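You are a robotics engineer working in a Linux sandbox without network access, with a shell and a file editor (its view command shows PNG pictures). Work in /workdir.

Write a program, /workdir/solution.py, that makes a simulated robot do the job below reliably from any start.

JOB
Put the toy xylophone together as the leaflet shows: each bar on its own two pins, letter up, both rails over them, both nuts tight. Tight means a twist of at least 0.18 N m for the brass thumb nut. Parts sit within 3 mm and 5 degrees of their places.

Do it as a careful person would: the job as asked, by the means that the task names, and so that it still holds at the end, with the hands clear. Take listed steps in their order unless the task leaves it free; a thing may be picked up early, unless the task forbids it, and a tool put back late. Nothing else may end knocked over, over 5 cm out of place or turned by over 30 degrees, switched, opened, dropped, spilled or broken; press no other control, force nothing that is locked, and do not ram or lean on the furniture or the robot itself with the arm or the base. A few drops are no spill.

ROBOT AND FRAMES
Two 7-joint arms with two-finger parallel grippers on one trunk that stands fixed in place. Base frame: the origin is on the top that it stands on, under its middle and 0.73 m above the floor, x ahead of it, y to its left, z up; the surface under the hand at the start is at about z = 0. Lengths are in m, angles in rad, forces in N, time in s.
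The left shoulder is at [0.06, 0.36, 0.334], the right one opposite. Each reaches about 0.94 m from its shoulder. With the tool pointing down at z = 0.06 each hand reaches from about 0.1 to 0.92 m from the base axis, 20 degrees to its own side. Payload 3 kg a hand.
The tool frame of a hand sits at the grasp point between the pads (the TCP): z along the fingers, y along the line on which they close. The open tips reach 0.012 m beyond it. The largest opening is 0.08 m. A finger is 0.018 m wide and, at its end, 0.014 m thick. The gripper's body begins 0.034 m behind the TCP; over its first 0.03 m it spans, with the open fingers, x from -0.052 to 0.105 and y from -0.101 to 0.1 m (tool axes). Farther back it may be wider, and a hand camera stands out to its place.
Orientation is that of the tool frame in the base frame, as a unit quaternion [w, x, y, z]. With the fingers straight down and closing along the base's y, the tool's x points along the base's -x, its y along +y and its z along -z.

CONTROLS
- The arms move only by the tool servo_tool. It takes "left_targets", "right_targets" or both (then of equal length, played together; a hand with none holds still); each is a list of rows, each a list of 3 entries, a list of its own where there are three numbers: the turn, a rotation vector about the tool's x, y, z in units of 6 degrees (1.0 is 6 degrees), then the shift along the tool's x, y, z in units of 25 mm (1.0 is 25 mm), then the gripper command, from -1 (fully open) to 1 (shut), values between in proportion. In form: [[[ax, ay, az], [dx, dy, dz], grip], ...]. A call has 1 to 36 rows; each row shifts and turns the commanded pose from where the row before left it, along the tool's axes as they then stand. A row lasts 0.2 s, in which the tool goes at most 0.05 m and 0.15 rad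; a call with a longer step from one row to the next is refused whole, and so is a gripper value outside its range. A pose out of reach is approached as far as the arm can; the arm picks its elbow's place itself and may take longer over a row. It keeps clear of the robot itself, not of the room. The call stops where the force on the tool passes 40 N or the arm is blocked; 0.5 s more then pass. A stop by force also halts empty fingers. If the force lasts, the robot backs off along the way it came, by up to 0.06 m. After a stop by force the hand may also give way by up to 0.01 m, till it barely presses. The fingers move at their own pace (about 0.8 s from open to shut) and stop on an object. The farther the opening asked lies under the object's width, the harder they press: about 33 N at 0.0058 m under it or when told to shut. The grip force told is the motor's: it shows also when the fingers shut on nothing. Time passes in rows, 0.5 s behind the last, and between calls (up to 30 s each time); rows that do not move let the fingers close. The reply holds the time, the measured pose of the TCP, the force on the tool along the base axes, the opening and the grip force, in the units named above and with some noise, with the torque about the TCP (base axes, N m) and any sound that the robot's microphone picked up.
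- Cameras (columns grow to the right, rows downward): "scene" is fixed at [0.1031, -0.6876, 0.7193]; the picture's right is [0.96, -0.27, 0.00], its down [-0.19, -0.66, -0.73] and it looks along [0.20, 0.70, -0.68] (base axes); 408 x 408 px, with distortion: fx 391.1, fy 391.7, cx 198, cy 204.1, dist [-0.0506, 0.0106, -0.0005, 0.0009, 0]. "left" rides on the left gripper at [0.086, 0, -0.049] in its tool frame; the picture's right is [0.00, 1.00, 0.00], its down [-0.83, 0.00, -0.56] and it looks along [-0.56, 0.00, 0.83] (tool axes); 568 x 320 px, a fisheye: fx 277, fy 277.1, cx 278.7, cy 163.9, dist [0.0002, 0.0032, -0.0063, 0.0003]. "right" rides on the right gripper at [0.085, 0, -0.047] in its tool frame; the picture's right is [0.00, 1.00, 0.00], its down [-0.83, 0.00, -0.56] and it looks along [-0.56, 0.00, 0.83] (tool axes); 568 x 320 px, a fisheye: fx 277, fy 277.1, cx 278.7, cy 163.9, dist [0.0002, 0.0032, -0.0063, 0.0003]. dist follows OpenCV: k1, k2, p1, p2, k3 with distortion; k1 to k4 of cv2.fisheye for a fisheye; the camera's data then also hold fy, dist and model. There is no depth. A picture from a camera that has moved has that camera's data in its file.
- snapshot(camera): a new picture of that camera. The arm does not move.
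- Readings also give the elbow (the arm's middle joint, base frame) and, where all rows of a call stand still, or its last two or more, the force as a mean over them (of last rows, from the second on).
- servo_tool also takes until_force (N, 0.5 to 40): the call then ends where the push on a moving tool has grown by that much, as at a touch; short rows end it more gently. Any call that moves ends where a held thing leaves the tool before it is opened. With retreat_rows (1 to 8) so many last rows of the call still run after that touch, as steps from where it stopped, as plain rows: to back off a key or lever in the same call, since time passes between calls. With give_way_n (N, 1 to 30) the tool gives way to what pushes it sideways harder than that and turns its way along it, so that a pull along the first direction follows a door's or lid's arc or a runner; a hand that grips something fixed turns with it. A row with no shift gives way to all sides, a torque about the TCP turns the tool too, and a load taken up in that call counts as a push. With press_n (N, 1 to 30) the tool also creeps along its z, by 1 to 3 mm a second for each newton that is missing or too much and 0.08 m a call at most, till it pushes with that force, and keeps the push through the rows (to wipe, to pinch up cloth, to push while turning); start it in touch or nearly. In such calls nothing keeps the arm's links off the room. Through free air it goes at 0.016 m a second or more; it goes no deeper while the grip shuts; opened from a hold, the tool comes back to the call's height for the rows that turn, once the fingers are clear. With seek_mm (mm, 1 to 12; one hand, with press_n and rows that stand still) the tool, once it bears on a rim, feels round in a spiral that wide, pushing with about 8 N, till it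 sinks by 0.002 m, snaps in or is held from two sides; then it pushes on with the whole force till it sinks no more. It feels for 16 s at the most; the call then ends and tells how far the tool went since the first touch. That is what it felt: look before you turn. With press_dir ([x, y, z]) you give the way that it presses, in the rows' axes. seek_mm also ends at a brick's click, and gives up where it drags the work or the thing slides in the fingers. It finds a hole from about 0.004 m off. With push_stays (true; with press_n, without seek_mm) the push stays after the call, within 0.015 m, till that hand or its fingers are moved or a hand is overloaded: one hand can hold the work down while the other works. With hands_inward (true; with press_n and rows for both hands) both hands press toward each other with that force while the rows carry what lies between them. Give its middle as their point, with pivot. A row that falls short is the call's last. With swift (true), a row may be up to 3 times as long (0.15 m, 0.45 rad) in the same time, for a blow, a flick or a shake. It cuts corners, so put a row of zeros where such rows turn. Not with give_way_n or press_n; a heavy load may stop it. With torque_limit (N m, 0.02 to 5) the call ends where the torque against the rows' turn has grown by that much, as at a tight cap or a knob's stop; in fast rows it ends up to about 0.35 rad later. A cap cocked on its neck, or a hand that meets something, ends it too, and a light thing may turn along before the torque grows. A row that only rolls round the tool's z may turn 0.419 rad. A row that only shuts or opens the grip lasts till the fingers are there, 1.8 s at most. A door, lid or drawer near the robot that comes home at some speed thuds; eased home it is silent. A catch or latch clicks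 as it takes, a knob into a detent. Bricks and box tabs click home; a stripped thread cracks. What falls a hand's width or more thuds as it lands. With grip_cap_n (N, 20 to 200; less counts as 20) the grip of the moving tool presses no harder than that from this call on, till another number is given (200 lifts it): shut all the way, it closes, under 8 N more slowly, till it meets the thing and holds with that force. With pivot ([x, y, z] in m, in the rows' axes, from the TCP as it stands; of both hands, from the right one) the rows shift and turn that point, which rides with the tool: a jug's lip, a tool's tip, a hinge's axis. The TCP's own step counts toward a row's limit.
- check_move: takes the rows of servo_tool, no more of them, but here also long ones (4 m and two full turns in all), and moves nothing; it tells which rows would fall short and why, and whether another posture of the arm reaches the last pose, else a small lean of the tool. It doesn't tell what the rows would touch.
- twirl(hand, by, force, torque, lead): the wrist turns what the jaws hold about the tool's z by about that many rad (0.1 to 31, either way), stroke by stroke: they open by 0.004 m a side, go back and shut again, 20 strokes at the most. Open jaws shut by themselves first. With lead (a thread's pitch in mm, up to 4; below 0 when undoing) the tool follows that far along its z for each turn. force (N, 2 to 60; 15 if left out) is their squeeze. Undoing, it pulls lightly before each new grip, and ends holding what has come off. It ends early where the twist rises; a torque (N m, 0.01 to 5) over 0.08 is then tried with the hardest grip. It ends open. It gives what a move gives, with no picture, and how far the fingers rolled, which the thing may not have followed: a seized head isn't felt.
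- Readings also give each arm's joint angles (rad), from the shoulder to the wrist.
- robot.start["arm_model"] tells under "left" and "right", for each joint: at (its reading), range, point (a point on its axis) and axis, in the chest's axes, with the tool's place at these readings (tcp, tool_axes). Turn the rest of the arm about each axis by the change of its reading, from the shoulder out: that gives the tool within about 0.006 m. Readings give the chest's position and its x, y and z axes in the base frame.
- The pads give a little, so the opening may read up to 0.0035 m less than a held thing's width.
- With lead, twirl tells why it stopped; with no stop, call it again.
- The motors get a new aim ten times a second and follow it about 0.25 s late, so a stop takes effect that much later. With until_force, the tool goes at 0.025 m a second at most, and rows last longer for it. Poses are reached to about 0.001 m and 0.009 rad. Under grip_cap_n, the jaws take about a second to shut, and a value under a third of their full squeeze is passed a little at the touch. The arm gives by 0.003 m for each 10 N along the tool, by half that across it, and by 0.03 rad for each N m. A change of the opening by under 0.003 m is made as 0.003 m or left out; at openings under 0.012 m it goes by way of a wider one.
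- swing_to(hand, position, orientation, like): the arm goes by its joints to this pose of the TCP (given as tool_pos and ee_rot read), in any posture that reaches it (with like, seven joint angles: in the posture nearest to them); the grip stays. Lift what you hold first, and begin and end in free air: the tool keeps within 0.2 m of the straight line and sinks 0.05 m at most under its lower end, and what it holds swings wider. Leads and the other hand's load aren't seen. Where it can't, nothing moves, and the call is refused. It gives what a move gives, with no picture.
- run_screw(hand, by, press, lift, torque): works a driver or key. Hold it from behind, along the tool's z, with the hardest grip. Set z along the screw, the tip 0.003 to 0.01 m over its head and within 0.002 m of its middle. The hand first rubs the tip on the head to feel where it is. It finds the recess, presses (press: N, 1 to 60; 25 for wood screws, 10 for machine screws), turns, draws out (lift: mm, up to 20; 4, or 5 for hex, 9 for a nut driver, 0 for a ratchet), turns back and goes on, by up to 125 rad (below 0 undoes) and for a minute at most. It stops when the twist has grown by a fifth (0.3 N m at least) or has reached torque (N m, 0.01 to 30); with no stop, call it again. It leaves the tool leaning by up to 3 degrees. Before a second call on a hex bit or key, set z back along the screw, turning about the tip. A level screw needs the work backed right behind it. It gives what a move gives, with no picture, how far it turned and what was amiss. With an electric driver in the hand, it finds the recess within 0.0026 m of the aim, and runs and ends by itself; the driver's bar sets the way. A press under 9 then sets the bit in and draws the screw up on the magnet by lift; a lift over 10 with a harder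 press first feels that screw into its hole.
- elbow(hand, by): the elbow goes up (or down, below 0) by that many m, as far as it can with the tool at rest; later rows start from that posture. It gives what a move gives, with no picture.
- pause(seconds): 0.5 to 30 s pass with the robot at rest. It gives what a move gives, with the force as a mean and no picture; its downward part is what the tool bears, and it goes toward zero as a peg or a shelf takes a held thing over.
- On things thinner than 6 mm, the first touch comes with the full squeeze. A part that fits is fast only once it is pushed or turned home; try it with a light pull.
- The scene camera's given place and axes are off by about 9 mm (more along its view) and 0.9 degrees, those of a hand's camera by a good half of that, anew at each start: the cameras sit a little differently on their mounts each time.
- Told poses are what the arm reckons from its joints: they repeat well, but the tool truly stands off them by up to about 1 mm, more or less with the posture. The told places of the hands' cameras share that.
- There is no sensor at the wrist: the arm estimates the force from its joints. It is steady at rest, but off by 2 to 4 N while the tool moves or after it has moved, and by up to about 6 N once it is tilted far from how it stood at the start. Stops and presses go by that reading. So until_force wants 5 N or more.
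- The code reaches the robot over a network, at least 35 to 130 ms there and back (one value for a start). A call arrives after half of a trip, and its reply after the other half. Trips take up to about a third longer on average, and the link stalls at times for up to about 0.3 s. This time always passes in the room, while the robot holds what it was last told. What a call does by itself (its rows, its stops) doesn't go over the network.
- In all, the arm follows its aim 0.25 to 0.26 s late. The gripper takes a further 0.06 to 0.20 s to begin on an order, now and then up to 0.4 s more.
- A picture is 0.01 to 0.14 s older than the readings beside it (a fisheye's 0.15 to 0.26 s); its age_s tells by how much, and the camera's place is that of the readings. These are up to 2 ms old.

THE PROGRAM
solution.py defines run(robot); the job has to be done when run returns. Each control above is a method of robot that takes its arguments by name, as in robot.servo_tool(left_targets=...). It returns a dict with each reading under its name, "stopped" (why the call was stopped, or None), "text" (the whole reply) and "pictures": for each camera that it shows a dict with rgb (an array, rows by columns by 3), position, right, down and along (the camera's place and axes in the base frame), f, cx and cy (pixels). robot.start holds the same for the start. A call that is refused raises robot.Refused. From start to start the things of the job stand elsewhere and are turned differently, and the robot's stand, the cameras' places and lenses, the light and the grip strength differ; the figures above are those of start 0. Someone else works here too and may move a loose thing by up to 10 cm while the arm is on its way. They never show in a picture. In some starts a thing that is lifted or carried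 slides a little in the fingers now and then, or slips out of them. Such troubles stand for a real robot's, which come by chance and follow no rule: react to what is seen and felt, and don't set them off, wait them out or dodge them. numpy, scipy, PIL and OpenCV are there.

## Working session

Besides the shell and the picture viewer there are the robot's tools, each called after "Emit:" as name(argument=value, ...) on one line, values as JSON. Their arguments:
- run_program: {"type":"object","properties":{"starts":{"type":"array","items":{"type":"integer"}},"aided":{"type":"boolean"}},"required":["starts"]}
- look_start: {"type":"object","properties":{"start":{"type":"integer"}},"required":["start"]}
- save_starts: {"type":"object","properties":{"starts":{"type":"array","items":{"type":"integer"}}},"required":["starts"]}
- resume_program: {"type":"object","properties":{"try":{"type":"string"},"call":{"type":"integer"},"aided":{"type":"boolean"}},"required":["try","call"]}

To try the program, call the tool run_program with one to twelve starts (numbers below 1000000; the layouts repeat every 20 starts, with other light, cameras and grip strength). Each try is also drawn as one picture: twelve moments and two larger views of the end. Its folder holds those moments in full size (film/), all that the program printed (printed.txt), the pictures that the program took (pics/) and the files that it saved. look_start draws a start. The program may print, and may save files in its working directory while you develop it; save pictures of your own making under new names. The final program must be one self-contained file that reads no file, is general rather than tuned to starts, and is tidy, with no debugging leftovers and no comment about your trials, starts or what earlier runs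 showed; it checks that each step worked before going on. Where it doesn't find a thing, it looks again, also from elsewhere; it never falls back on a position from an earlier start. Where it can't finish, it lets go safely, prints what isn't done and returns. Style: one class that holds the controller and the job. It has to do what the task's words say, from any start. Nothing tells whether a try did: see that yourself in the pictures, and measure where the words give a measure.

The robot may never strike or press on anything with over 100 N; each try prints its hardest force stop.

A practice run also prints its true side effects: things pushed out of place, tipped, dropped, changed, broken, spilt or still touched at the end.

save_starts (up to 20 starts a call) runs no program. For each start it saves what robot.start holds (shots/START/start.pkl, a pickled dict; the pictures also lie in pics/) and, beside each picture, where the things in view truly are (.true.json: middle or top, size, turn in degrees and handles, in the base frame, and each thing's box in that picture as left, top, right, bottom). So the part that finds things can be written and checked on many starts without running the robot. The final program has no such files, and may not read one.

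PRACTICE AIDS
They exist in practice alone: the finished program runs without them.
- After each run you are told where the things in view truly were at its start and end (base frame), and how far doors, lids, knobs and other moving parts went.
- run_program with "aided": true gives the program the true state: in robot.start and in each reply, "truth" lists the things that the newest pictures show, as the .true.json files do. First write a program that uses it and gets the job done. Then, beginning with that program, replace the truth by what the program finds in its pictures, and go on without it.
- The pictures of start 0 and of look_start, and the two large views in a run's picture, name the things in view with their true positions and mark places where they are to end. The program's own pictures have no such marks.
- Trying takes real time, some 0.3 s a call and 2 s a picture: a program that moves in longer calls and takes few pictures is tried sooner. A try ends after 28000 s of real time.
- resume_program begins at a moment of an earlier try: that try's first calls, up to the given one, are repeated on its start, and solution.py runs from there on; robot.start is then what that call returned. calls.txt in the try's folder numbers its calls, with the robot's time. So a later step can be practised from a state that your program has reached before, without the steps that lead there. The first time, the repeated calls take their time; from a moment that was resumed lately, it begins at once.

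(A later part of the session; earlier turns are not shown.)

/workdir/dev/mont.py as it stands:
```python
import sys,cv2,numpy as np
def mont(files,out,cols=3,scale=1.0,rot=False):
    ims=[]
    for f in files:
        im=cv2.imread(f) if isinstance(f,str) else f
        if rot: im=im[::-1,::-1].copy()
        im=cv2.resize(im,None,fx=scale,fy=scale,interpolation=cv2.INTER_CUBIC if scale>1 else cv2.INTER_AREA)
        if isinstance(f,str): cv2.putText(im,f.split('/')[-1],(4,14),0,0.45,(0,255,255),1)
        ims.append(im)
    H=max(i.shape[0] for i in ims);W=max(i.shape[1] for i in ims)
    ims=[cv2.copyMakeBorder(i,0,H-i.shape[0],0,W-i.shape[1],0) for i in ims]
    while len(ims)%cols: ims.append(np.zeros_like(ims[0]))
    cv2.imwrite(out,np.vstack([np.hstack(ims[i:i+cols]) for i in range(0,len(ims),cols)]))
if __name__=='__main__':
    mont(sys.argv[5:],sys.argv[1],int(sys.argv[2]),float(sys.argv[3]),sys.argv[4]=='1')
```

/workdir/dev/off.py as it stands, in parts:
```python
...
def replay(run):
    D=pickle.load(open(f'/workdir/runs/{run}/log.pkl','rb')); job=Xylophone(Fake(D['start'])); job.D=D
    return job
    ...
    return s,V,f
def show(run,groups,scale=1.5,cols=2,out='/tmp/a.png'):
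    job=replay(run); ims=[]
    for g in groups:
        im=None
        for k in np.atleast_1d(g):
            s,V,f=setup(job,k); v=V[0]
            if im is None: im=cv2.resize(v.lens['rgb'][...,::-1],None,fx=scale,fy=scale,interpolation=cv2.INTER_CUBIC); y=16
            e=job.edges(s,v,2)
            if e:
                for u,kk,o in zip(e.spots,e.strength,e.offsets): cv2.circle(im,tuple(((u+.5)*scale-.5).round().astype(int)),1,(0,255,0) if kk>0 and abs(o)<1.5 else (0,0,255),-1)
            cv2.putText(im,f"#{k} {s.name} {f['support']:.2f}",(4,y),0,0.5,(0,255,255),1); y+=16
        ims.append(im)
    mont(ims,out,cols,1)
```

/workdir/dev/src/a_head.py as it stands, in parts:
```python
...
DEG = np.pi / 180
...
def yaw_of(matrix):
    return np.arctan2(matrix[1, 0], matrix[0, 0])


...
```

```bash
cd /workdir/dev; python3 sum2.py 029_start1 029_start12 029_start3 029_start6; for s in 3 6; do grep -v "TRUTH\|NOTE\|fit#" ../runs/029_start$s/out.txt | tail -22 | cut -c1-190; done
```

```text
== 029_start1
 LOCATE-frame
44 red: pick DROP M@92(0.85 z12 t90 e1) pick SETDOWN M@145(0.91 z32 t67 e1) pick SETDOWN (slip) lower-FAIL M@198(0.94 z5 t0 e1) pick placed
238 orange: pick-FAIL M-FAIL@254( z21 t0 e375) LOCATE-orange M-FAIL@271( z21 t0 e375) M@306(0.97 z21 t0 e1) pick DROP M@356(0.92 z23 t166 e1) pick TURN SETDOWN M@417(0.97 z21 t0 e1) pick placed
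457 yellow: pick DROP M@507(0.95 z44 t118 e1) pick SETDOWN M@559(0.97 z29 t28 e1) pick placed
599 green: pick DROP M@647(0.94 z43 t90 e1) TOPPLE pick-FAIL {frame} M@691(0.94 z43 t90 e1) TOPPLE pick-FAIL {frame} M@735(0.91 z43 t90 e1) TOPPLE pick-FAIL {frame} M@779(0.92 z43 t90 e0) TOPPLE pick-FAIL {frame} M@823(0.89 z43 t90 e1) TOPPLE pick-FAIL {frame} M@867(0.88 z43 t90 e0) TOPPLE pick-FAIL {frame} M@911(0.91 z43 t90 e1) pick-FAIL M@948(0.80 z43 t90 e1) TOPPLE pick-FAIL {frame} M@992(0.88 z43 t90 e1) TOPPLE pick-FAIL {frame} M@1036(0.89 z43 t90 e1) TOPPLE pick-FAIL {frame} M@1080(0.85 z43 t90 e1) TOPPLE pick-FAIL {frame} M@1124(0.85 z43 t90 e1) TOPPLE pick-FAIL {frame} M@1171(0.86 z43 t90 e1) TOPPLE pick-FAIL {frame} M@1218(0.84 z43 t90 e0) UNFINISHED the green bar can't be brought to its place
== 029_start12
 LOCATE-frame
43 red: pick DROP M@91(0.96 z28 t18 e1) pick placed
132 orange: pick DROP M@185(0.85 z30 t18 e2) pick placed
225 yellow: pick DROP M-FAIL@255( z43 t127 e297) LOCATE-yellow M-FAIL@278( z43 t127 e297) M-FAIL@298( z43 t127 e297) M-FAIL@310( z43 t127 e297) M-FAIL@327( z43 t127 e297) UNFINISHED the yellow bar is nowhere to be seen
== 029_start3
 LOCATE-frame
43 red: pick DROP M@92(0.97 z42 t145 e1) pick-FAIL M@131(0.97 z42 t146 e1) pick TURN SETDOWN M@192(0.97 z21 t0 e0) pick placed
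232 orange: pick DROP M@280(0.92 z5 t180 e1) pick-FAIL M@319(0.96 z5 t180 e2) pick-FAIL M@360(0.93 z5 t180 e1) pick-FAIL M@399(0.92 z5 t180 e1) pick TURN SETDOWN M@462(0.97 z21 t0 e1) pick placed
502 yellow: pick DROP M-FAIL@570(0.24 z13 t0 e55) LOCATE-yellow M@601(0.92 z13 t0 e1) pick placed
642 green: pick DROP M@690(0.97 z42 t41 e1) UNFINISHED the green bar is out of reach
== 029_start6
 LOCATE-frame
43 red: pick DROP M@91(0.98 z25 t164 e2) pick TURN SETDOWN M@151(0.98 z21 t0 e1) pick placed
191 orange: pick DROP M@239(0.97 z44 t46 e1) UNFINISHED the orange bar is out of reach
     slide True [ 280.6 -210.1  115. ] err [-1.2  0.1 -0.9] [0.0, -0.0, 0.0] F [1.1, -2.2, -1.9] op 0.0231 q [-0.5  0.3  1.3  2.7  2.5 -0.5 -1.8]
  <pick right
  >place right green bar t=837.8 n=540
    >line_up right green bar t=837.8 n=540
   DROPPED green bar [326.4  14.  121.7]
       travel right None [326.4  14.  121.6] q [-0.8 -0.4  1.9  2.6  1.4  0.4 -0. ] risk [0.3] calls 9 cpu 1.9
    <line_up None
  <place False
  >measure green bar t=850.2 n=549
     travel left 0 [319.4   0.4 161.3] q [-0.6 -0.8  1.6  2.5  1.   1.   1.4] risk [0.] calls 3 cpu 0.5
     travel left 8 [309.8   9.6 161.1] q [-0.5 -0.7  1.6  2.5  1.   0.9  0.7] risk [0.] calls 1 cpu 0.4
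     travel left 8 [319.9  34.2 160.9] q [-0.6 -0.8  1.5  2.6  1.1  1.  -1. ] risk [0.] calls 1 cpu 0.4
  <measure True
  >pick green bar t=869.8 n=563
    >reach_for green bar t=869.8 n=563
       travel right None [ 462.2 -420.8  362. ] q [-0.1 -0.5 -0.   2.5  0.   1.1 -0.1] risk [0.] calls 0 cpu 6.2
       travel left None [462.  421.2 361.7] q [-0.1 -0.4 -0.   2.4 -0.   1.1 -0.2] risk [0.] calls 0 cpu 6.3
UNFINISHED the green bar is out of reach
>set_down left t=878.9 n=566
<set_down None
>set_down right t=878.9 n=566
<set_down None
     slide True [ 275.7 -306.7  115. ] err [-0.2  0.4 -0.1] [-0.46, 0.12, 0.23] F [0.4, -0.4, -4.7] op 0.0229 q [-1.2  0.2  1.6  2.8  2.7 -0.4  0.9]
  <pick right
  >place right orange bar t=344.6 n=211
    >line_up right orange bar t=344.6 n=211
   DROPPED orange bar [373.7 -83.2 119.7]
       travel right None [373.7 -83.2 119.7] q [-0.9 -0.5  1.9  2.7  2.1  0.3 -0.3] risk [0.7] calls 10 cpu 2.0
    <line_up None
  <place False
  >measure orange bar t=355.9 n=221
     travel right 8 [ 387.6 -100.9  166.4] q [-0.8 -0.9  1.5  2.6  1.1  1.  -2.1] risk [0.] calls 2 cpu 0.7
     travel right 8 [357.4 -90.4 166.2] q [-0.7 -1.   1.5  2.6  1.2  1.2 -0.5] risk [0.1] calls 1 cpu 0.7
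     travel right 8 [368.2 -60.4 166.1] q [-0.7 -1.   1.5  2.5  1.2  1.2  1.1] risk [2.] calls 5 cpu 0.7
  <measure True
  >pick orange bar t=372.7 n=235
    >reach_for orange bar t=372.7 n=235
       travel right None [368.2 -60.5 166.1] q [-0.7 -1.   1.5  2.5  1.2  1.2  1.1] risk [0.] calls 0 cpu 9.0
       travel left None [462.3 420.5 361.8] q [-0.1 -0.4 -0.   2.4 -0.   1.2 -0.1] risk [0.] calls 0 cpu 9.1
UNFINISHED the orange bar is out of reach
>set_down left t=392.0 n=238
<set_down None
>set_down right t=392.0 n=238
<set_down None
```

```bash
cd /workdir/dev; python3 - <<'E'
from off import *
ims=[]
for run,ids in (('029_start1',(60,100,-1)),('029_start12',(-30,-29,-1)),('029_start3',(-3,-2,-1)),('029_start6',(-3,-2,-1))):
    V=replay(run).D['views']
    ims+=[cv2.putText(V[i].lens['rgb'][...,::-1].copy(),run[4:]+' '+str(V[i].id),(5,20),0,0.7,(0,255,255),2) for i in ids]
mont(ims,'/tmp/a.png',3,1)
E
```

```text
(no output)
```

View /tmp/a.png

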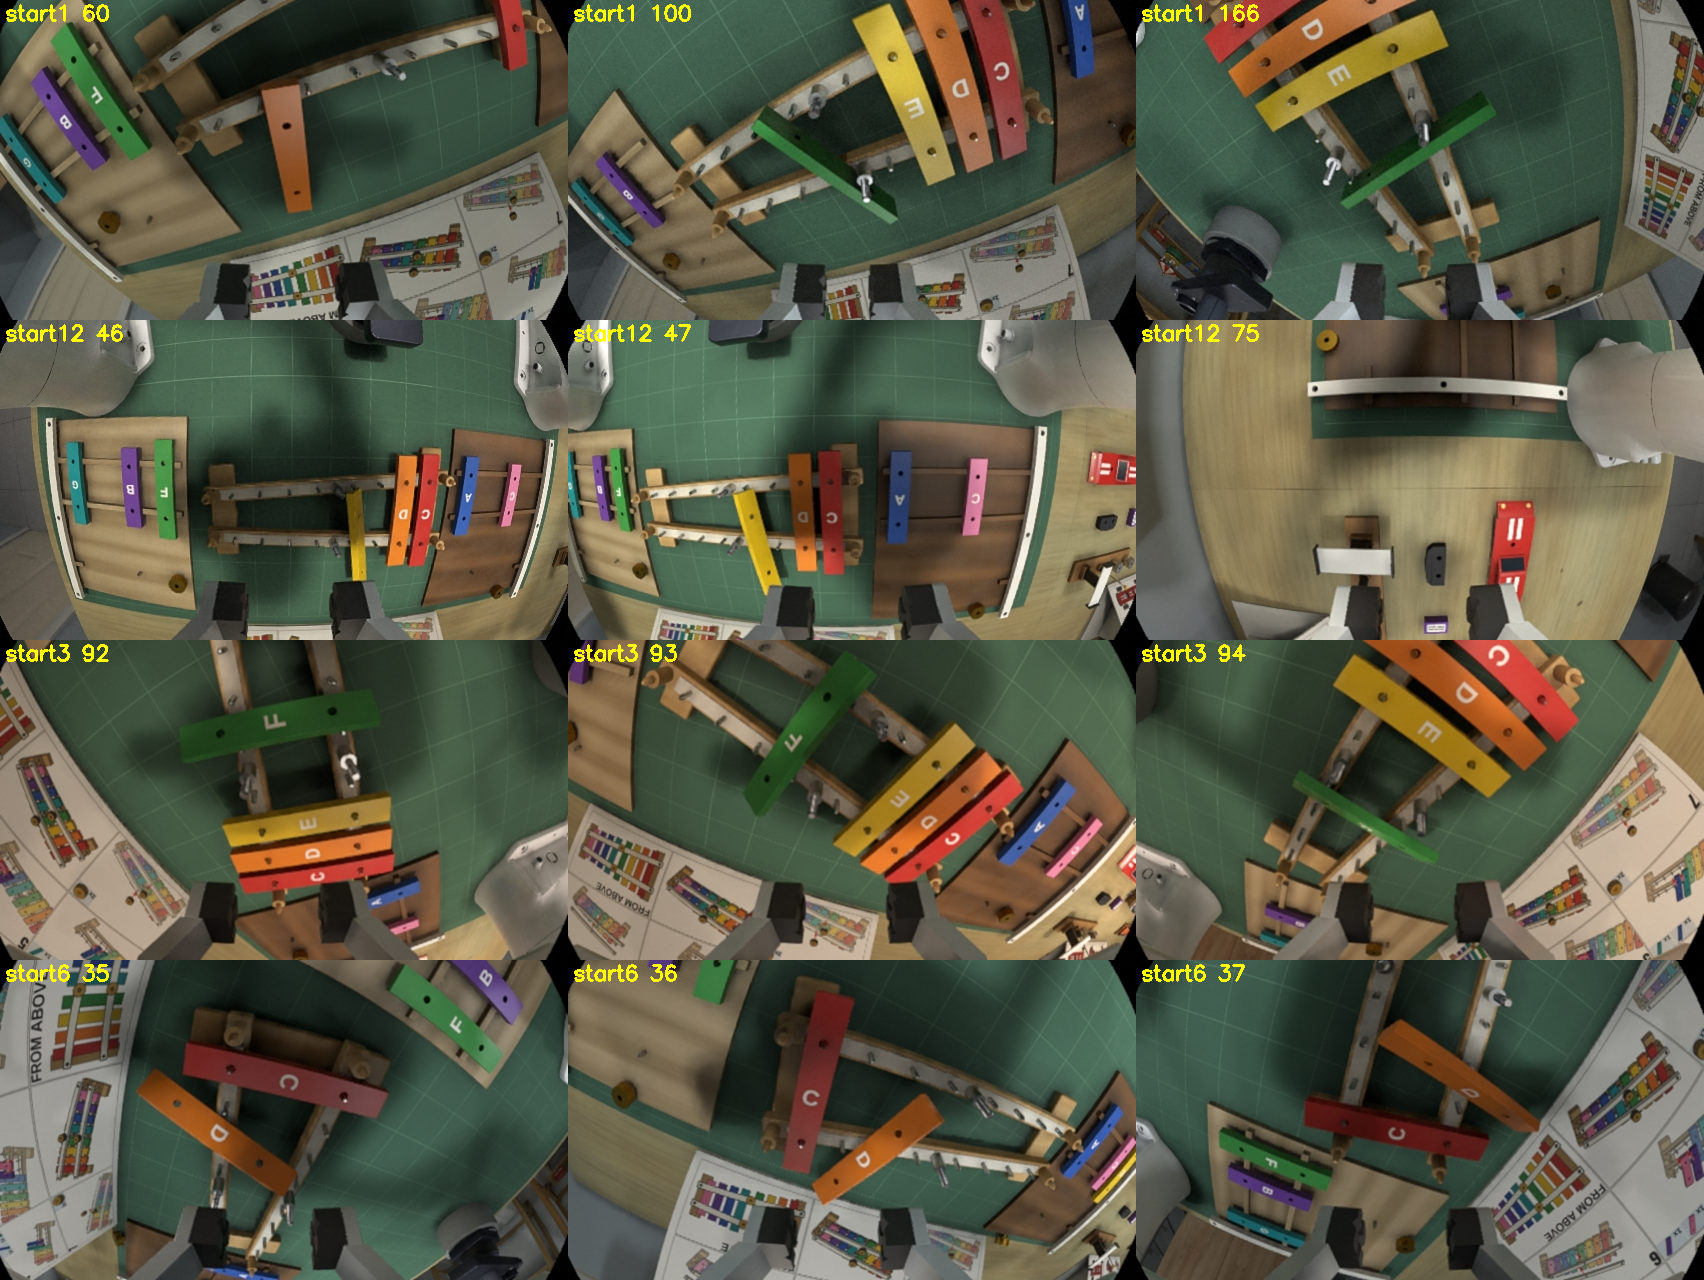

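```bash
cd /workdir/dev; f() { sed -n "$2p" ../runs/$1/out.txt | grep -v "NOTE" | cut -c1-${3:-175}; echo; }; f 029_start3 93,104; f 029_start3 281,292;  f 029_start3 321,331; f 029_start3 400,412; f 029_start1 238,256; f 029_start1 146,172
```

```text
  <measure True
  >pick red bar t=133.7 n=84
    >reach_for red bar t=133.7 n=84
       travel left 2 [395.3 107.2 125.6] q [-0.8 -0.8  1.6  2.7  2.1  0.8 -0.7] risk [0.4] calls 1 cpu 0.7
      TRUTH [('frame', [0.308, 0.008, 0.035], 0, -104.0), ('bar', [0.372, 0.098, 0.042], 145, 92.0)]
     fit#72 v18 red bar 0.96 [371.9  97.8  42.3] r[ -8.3 159.2 -42.4] d [-0.3  0.1  0.2] r[-0.   0.4 -0. ] 
     slide True [395.9 107.1  92. ] err [-0.1 -0.1  0. ] [0.03, -0.12, -0.11] F [-0.4, -0.6, 1.6] op 0.038 q [-1.  -0.8  1.8  2.7  2.2  0.9 -0.8]
      TRUTH [('frame', [0.308, 0.008, 0.035], 0, -104.0), ('bar', [0.372, 0.098, 0.042], 145, 92.0)]
     fit#73 v19 red bar 0.92 [372.2  97.8  42.1] r[ -8.5 159.2 -42.1] d [-0.2  0.1  0.3] r[-0.2 -0.  -0.1] 
     STOP servo_tool stopped in row 7 (left hand): the force on the tool changed by as much as was asked; the commanded pose now li
     slide False [396.1 107.1  56.8] err [-0.   1.2 16.5] [-0.06, -0.04, -0.23] F [-0.9, -0.9, 2.3] op 0.038 q [-1.  -0.8  1.9  2.7  2.2  0.9 -0.8]
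     slide True [396.1 108.3 115. ] err [ 0.8 -0.9 -0.2] [0.01, 0.08, -0.14] F [-0.4, -0.5, 1.4] op 0.038 q [-0.9 -0.8  1.7  2.7  2.1  0.8 -0.8]

  <measure True
  >pick orange bar t=385.6 n=250
    >reach_for orange bar t=385.6 n=250
       travel right 0 [412.5 -19.6 114.6] q [ 0.6  0.2  0.1  2.4 -0.1  0.5 -0.7] risk [0.1] calls 2 cpu 1.2
      TRUTH [('frame', [0.308, 0.007, 0.035], 0, -104.0), ('bar', [0.413, -0.023, 0.005], 180, -4.0)]
     fit#149 v43 orange bar 0.97 [414.1 -21.8   4.1] r[130.8 122.8   1.2] d [1.4 1.4 0.5] r[ 0.1 -0.   0.1] 
     slide True [414.1 -18.5  49.1] err [ 0.1 -0.5  0. ] [-0.03, -0.03, 0.13] F [0.5, -0.9, 0.1] op 0.038 q [ 0.7  0.4  0.1  2.4 -0.2  0.3 -0.6]
      TRUTH [('frame', [0.308, 0.007, 0.035], 0, -104.0), ('bar', [0.413, -0.023, 0.005], 180, -4.0)]
     fit#150 v44 orange bar 0.90 [413.8 -21.8   4.4] r[130.8 122.8   0.8] d [-0.1 -0.3 -0.4] r[ 0.2 -0.1  0. ] 
     STOP servo_tool stopped in row 6 (right hand): the force on the tool changed by as much as was asked; the commanded pose now l
     slide False [413.9 -18.5  14.4] err [ 0.1  0.1 21.8] [0.19, -0.02, 0.16] F [1.5, -1.1, 1.7] op 0.038 q [ 0.7  0.4  0.1  2.4 -0.2  0.3 -0.6]
     slide True [414.  -18.4 115. ] err [-0.1 -0.5  0.3] [-0.01, -0.32, -0.0] F [1.3, -0.5, -0.9] op 0.038 q [ 0.6  0.2  0.1  2.4 -0.1  0.5 -0.7]

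  >pick orange bar t=420.6 n=274
    >reach_for orange bar t=420.6 n=274
       swing 0 tilt 0 5 5 rot 29 z 0.17 0.12 0.12 dev 0.00 [-0.9 -0.9  1.7  2.3  1.1  1.1  1.2] [-0.  -0.1  0.1  0.1  0.2 -0.1  0.4] [413.6 -22.3 115. ] err 0.39
       swing 0 tilt 3 5 5 rot 24 z 0.15 0.12 0.12 dev 0.00 [-0.9 -0.9  1.7  2.3  1.2  1.  -1. ] [-0.  -0.1  0.1  0.   0.1 -0.  -0.5] [413.8 -19.  115. ] err 0.15
       travel right 0 [413.2 -22.1 115. ] q [-0.6  0.8  1.3  2.4 -1.2  0.9 -3.1] risk [0.1] calls 15 cpu 4.9
      TRUTH [('frame', [0.308, 0.007, 0.035], 0, -104.0), ('bar', [0.413, -0.023, 0.005], 180, -4.0)]
     fit#170 v48 orange bar 0.94 [414.2 -23.6   3.4] r[-120.9  129.    -5.3] d [1.3 0.3 1. ] r[-0.1  0.1  0. ] 
     slide True [413.3 -23.5  48.4] err [-0.8 -0.3 -0.2] [-0.28, -0.03, -0.05] F [2.3, -1.3, -0.7] op 0.038 q [-0.4  0.9  1.1  2.3 -1.4  0.8 -3. ]
      TRUTH [('frame', [0.308, 0.007, 0.035], 0, -104.0), ('bar', [0.413, -0.023, 0.005], 180, -4.0)]
     fit#171 v49 orange bar 0.85 [414.6 -23.6   3.5] r[-121.   129.1   -5.2] d [ 0.  -0.5 -0.1] r[-0.1  0.   0. ] 
     STOP servo_tool stopped in row 4 (right hand): the force on the tool changed by as much as was asked; the commanded pose now l

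  <measure True
  >pick orange bar t=510.2 n=328
    >reach_for orange bar t=510.2 n=328
       travel right 0 [418.   38.3 115. ] q [-0.4  1.   1.3  2.2 -1.2  1.   0.1] risk [0.1] calls 2 cpu 0.5
      TRUTH [('frame', [0.308, 0.008, 0.035], 0, -104.0), ('bar', [0.413, -0.023, 0.005], 180, -4.0)]
     fit#212 v58 orange bar 0.95 [414.  -22.7   4.9] r[-122.8  130.9   -0.9] d [-0.2 -0.1 -0.4] r[-0.  -0.1 -0.1] 
     slide True [417.7  38.7  49.8] err [-0.5  0.8 -0.3] [-0.15, 0.18, -0.49] F [0.1, -2.1, -1.0] op 0.038 q [-0.3  1.   1.1  2.1 -1.3  0.9  0.1]
      TRUTH [('frame', [0.308, 0.008, 0.035], 0, -104.0), ('bar', [0.413, -0.023, 0.005], 180, -4.0)]
     fit#213 v59 orange bar 0.95 [413.6 -22.9   4.8] r[-122.7  130.9   -0.7] d [0.2 0.3 0.1] r[-0.1 -0.2  0. ] 
     slide True [417.5  38.5  14.9] err [ 0.4 -0.7  0. ] [0.08, -0.14, 0.21] F [0.2, -1.6, 0.9] op 0.038 q [-0.3  1.1  1.   2.1 -1.4  0.9  0.1]
    >topple right orange bar t=528.0 n=337
    <topple False
     slide True [417.9  37.7 115. ] err [-1.2  0.2 -0.7] [0.08, -0.08, 0.0] F [0.5, -1.4, -1.5] op 0.0231 q [-0.4  0.9  1.3  2.2 -1.2  1.   0.1]

<put_on None
>put_on orange bar t=359.6 n=213
  >pick orange bar t=359.6 n=213
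    >reach_for orange bar t=359.6 n=213
       travel left 0 [461.8 203.1 114.4] q [-1.2 -1.   1.7  2.5  1.3  1.1 -0.7] risk [0.6] calls 2 cpu 0.3
      TRUTH [('frame', [0.264, 0.009, 0.035], 0, -88.0), ('bar', [0.231, -0.295, 0.021], 0, -89.0)]
     fit#126 v39 orange bar 0.09 [522. 189.  18.] r[  0.   0. 167.] d [-0.3 -0.  -0. ] r[ 0.  -0.   0.1] 
  <pick None
  >measure orange bar t=365.4 n=218
     swing 0 tilt 8 15 15 rot 50 z 0.16 0.16 0.25 dev 0.00 [-1.  -1.   1.6  2.4  1.   1.2  0.2] [ 0.  -0.1 -0.1 -0.2 -0.2  0.   1. ] [457.4  52.2 250.1] err 0.73
     travel left 3 [457.4  52.7 250.6] q [-0.9 -0.5  1.6  2.3  0.3  1.   1.6] risk [0.2] calls 10 cpu 6.9
      TRUTH [('frame', [0.264, 0.009, 0.035], 0, -88.0), ('bar', [0.231, -0.295, 0.021], 0, -89.0)]
     swing 0 tilt 6 15 15 rot 45 z 0.19 0.18 0.19 dev 0.01 [-0.9 -0.8  1.5  2.5  0.9  1.1  0.3] [-0.1 -0.3 -0.1  0.3  0.6  0.  -1.3] [438.6 228.2 190.1] err 0.34
     travel left 10 [438.2 150.8 190.2] q [-0.8 -0.8  1.5  2.6  0.9  0.7  0.4] risk [0.1] calls 8 cpu 2.8
      TRUTH [('frame', [0.264, 0.009, 0.035], 0, -88.0), ('bar', [0.231, -0.295, 0.021], 0, -89.0)]
     travel left 10 [483.5 272.4 189.6] q [-1.3 -0.9  1.4  2.6  1.3  1.1 -1.9] risk [0.1] calls 2 cpu 1.6
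      TRUTH [('frame', [0.264, 0.009, 0.035], 0, -88.0), ('bar', [0.231, -0.295, 0.021], 0, -89.0)]
  <measure False
  >locate orange bar t=401.3 n=244

  <measure True
  >pick red bar t=231.1 n=135
    >reach_for red bar t=231.1 n=135
       travel right 0 [344.6 -42.4 115.2] q [-1.1 -0.9  1.7  2.4  1.3  1.5 -0.8] risk [0.6] calls 2 cpu 1.8
      TRUTH [('frame', [0.264, 0.009, 0.035], 0, -88.0), ('bar', [0.338, -0.038, 0.032], 67, -22.0)]
     fit#93 v25 red bar 0.94 [337.6 -38.8  32.1] r[-68.   -7.9  41.7] d [ 0.4  0.2 -0.1] r[-0.2  0.   0.1] 
     slide True [345.4 -42.   82.5] err [-0.4 -0.2 -0.4] [-0.12, -0.04, -0.18] F [-1.4, -0.3, 0.7] op 0.0234 q [-1.1 -1.   1.8  2.4  1.4  1.5 -0.8]
      TRUTH [('frame', [0.264, 0.009, 0.035], 0, -88.0), ('bar', [0.338, -0.038, 0.032], 67, -22.0)]
     fit#94 v26 red bar 0.95 [337.5 -38.8  32.5] r[-68.5  -7.9  41.8] d [-0.2 -0.3  0.2] r[-0.5  0.1  0.1] 
     slide True [345.2 -41.8  47.9] err [ 0.7 -0.1  0.7] [0.22, 0.04, 0.22] F [-0.8, -0.2, 2.2] op 0.0234 q [-1.2 -1.   1.9  2.3  1.4  1.5 -0.8]
    >topple right red bar t=248.8 n=144
    <topple False
     slide True [345.6 -41.7 136.1] err [ 0.1 -0.3 -0.5] [-0.11, -0.03, 0.02] F [0.2, -0.7, -2.0] op 0.0078 q [-1.  -0.9  1.7  2.4  1.3  1.5 -0.8]
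      TRUTH [('frame', [0.264, 0.009, 0.035], 0, -88.0), ('bar', [0.338, -0.039, 0.119], 67, -22.0)]
     fit#95 v27 red bar 0.81 [337.9 -39.  119.8] r[-68.1  -7.9  42. ] d [-0.   0.3 -0.2] r[ 0.2  0.  -0.1] 
  <pick right
  >set_down right t=252.9 n=148
     travel right 0 [343.9 -59.4 224.5] q [-0.8 -0.9  1.4  2.4  1.   1.6 -0. ] risk [0.1] calls 4 cpu 1.0
      TRUTH [('frame', [0.264, 0.009, 0.035], 0, -88.0), ('bar', [0.338, -0.059, 0.207], 90, -1.0)]
    >lower right  t=258.9 n=154
       swing 0 tilt 2 6 6 rot 57 z 0.12 0.12 0.14 dev 0.00 [-0.9 -0.9  1.8  2.3  1.2  1.  -0.9] [-0.1 -0.   0.  -0.2 -0.1  0.2 -0.8] [346.5 115.4 137.1] err 0.22
       STOP swing_to stopped (right hand): the held thing left the tool; the commanded pose is now the measured one
       swing 0 tilt 4 4 1 rot 22 z 0.13 0.12 0.13 dev 0.01 [-1.  -0.9  1.9  2.1  1.1  1.1 -1.4] [-0.2  0.3  0.3  0.  -0.4 -0.3 -0.1] [358.4 118.4 131.8] err 0.01
       travel right None [358.1 118.1 131.3] q [-1.2 -0.6  2.2  2.1  0.7  0.8 -1.6] risk [0.2] calls 8 cpu 13.0
    <lower False
  <set_down None
```

```bash
cd /workdir/dev; f() { sed -n "$2p" ../runs/$1/out.txt | grep -v "NOTE" | cut -c1-${3:-175}; echo; }; f 029_start1 104,120;  f 029_start1 28,44 120; python3 - <<'E'
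from off import *
job=replay('029_start1'); print(job.D['leaflet'][:3,3],yaw_of(job.D['leaflet'])/DEG); V=job.D['views']
ims=[cv2.putText(V[i].lens['rgb'][...,::-1].copy(),str(V[i].id),(5,20),0,0.7,(0,255,255),2) for i in (9,10,21,22)]
V=replay('029_start12').D['views']
ims+=[cv2.putText(V[i].lens['rgb'][...,::-1].copy(),str(V[i].id),(5,20),0,0.7,(0,255,255),2) for i in (42,43)]
mont(ims,'/tmp/a.png',3,1)
E
```

```text
    <topple False
     slide True [391.   75.5 117.6] err [-0.5  0.1 -0.2] [-0.0, 0.0, -0.0] F [-0.1, 0.3, 1.2] op 0.0081 q [-0.8  0.9  1.4  2.5 -1.3  1.  -2.7]
      TRUTH [('frame', [0.264, 0.009, 0.035], 0, -88.0), ('bar', [0.396, 0.065, 0.101], 90, -174.0)]
     fit#73 v20 red bar 0.94 [394.7  65.6 100.7] r[-54.  -90.6  89.5] d [-0.6 -0.8  1.2] r[-0.1  0.2  0.4] 
  <pick left
  >set_down left t=170.9 n=106
     travel left 0 [343.2  60.8 223.8] q [-0.9  0.9  1.7  2.4 -0.7  1.3  1.3] risk [0.] calls 4 cpu 1.3
      TRUTH [('frame', [0.264, 0.009, 0.035], 0, -88.0), ('bar', [0.327, 0.061, 0.213], 90, -1.0)]
    >lower left  t=181.7 n=112
       travel left 15 [351.  -37.2 115.5] q [-1.3 -0.7  2.2  2.   0.5  1.3  1.1] risk [0.7] calls 5 cpu 6.2
       slide True [350.9 -37.3  42.5] err [0.7 0.1 1.3] [-0.33, -0.14, -0.09] F [2.0, 0.8, 8.2] op 0.0083 q [-1.4 -0.8  2.3  2.   0.6  1.1  1.1]
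       STOP servo_tool stopped in row 2 (left hand): the force on the tool changed by as much as was asked; the commanded pose now li
       slide False [350.9 -37.3  26.5] err [ 0.9 -0.  17.3] [-0.15, 0.05, -0.18] F [1.0, 0.2, 4.7] op 0.0083 q [-1.4 -0.8  2.3  2.   0.6  1.1  1.1]
    <lower True
     slide True [351.4 -37.3 115. ] err [0.  0.6 0.4] [-0.02, 0.08, 0.13] F [0.1, 1.6, -0.5] op 0.0162 q [-1.3 -0.7  2.2  2.   0.5  1.2  1.1]
  <set_down None
  >measure red bar t=209.5 n=121

<calibrate None
 travel left 0 [448.2  19.8 253.7] q [0.4 0.2 0.3 2.1 0.2 1.2 0.6] risk [0.] calls 2 cpu 0.4
      TRUTH [('frame', [0.264, 0.009, 0.035], 0, -88.0), ('nut', [0.405, 0.32, 0.017], 0, 151.0), ('nut', [0.348, -0.301
>survey  t=68.7 n=46
   travel left 0 [352.8 300.7 304. ] q [ 0.1 -0.5  0.   2.6  0.1  1.4  0.1] risk [0.1] calls 2 cpu 0.7
      TRUTH [('frame', [0.264, 0.009, 0.035], 0, -88.0), ('nut', [0.405, 0.32, 0.017], 0, 151.0), ('nut', [0.348, -0.301
   fit#10 v10 red bar 0.97 [241.  274.   19.6] r[-0.1  0.  -0.1] d [-1.5 -1.  -0.9] r[-0.1  0.  -0.1] 
   fit#12 v10 orange bar 0.63 [521.7 189.1  18. ] r[ -0.  -0. 167.] d [ 2.4 -6.2 -2.5] r[-0.  0.  2.] 
   fit#19 v10 yellow bar 0.96 [241.1 374.9  19.7] r[ 0.1  0.1 -0.2] d [ 1.1 -0.1 -0.8] r[ 0.1  0.1 -0.2] 
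   fit#36 v10 blue bar 0.93 [240.6 223.2  17.9] r[-0.1  0.   0. ] d [ 0.6 -1.8 -2.6] r[-0.1  0.   0. ] 
   fit#45 v10 pink bar 0.97 [240.9 324.6  18.9] r[ 0.  0. -0.] d [-1.6 -0.4 -1.6] r[ 0.  0. -0.] 
   travel right 0 [ 353.  -299.2  304.1] q [ 0.  -0.5  0.1  2.6  0.1  1.4  0.1] risk [0.1] calls 1 cpu 0.6
      TRUTH [('frame', [0.264, 0.009, 0.035], 0, -88.0), ('nut', [0.405, 0.32, 0.017], 0, 151.0), ('nut', [0.348, -0.301
   fit#46 v11 green bar 0.97 [ 228.4 -196.4   21.3] r[-0.  -0.   1.1] d [-1.6  1.1  0.8] r[-0.  -0.   1.1] 
   fit#47 v11 teal bar 0.98 [ 231.1 -346.3   18.6] r[-0.1 -0.   1.3] d [-1.4 -1.3 -1.9] r[-0.1 -0.  -1.7] 
   fit#48 v11 purple bar 0.93 [ 228.4 -244.7   16.4] r[0.1 0.  0.7] d [-4.1  0.3 -4.1] r[0.1 0.  0.7] 
<survey None

[ 0.48 -0.03  0.  ] 0.0
```

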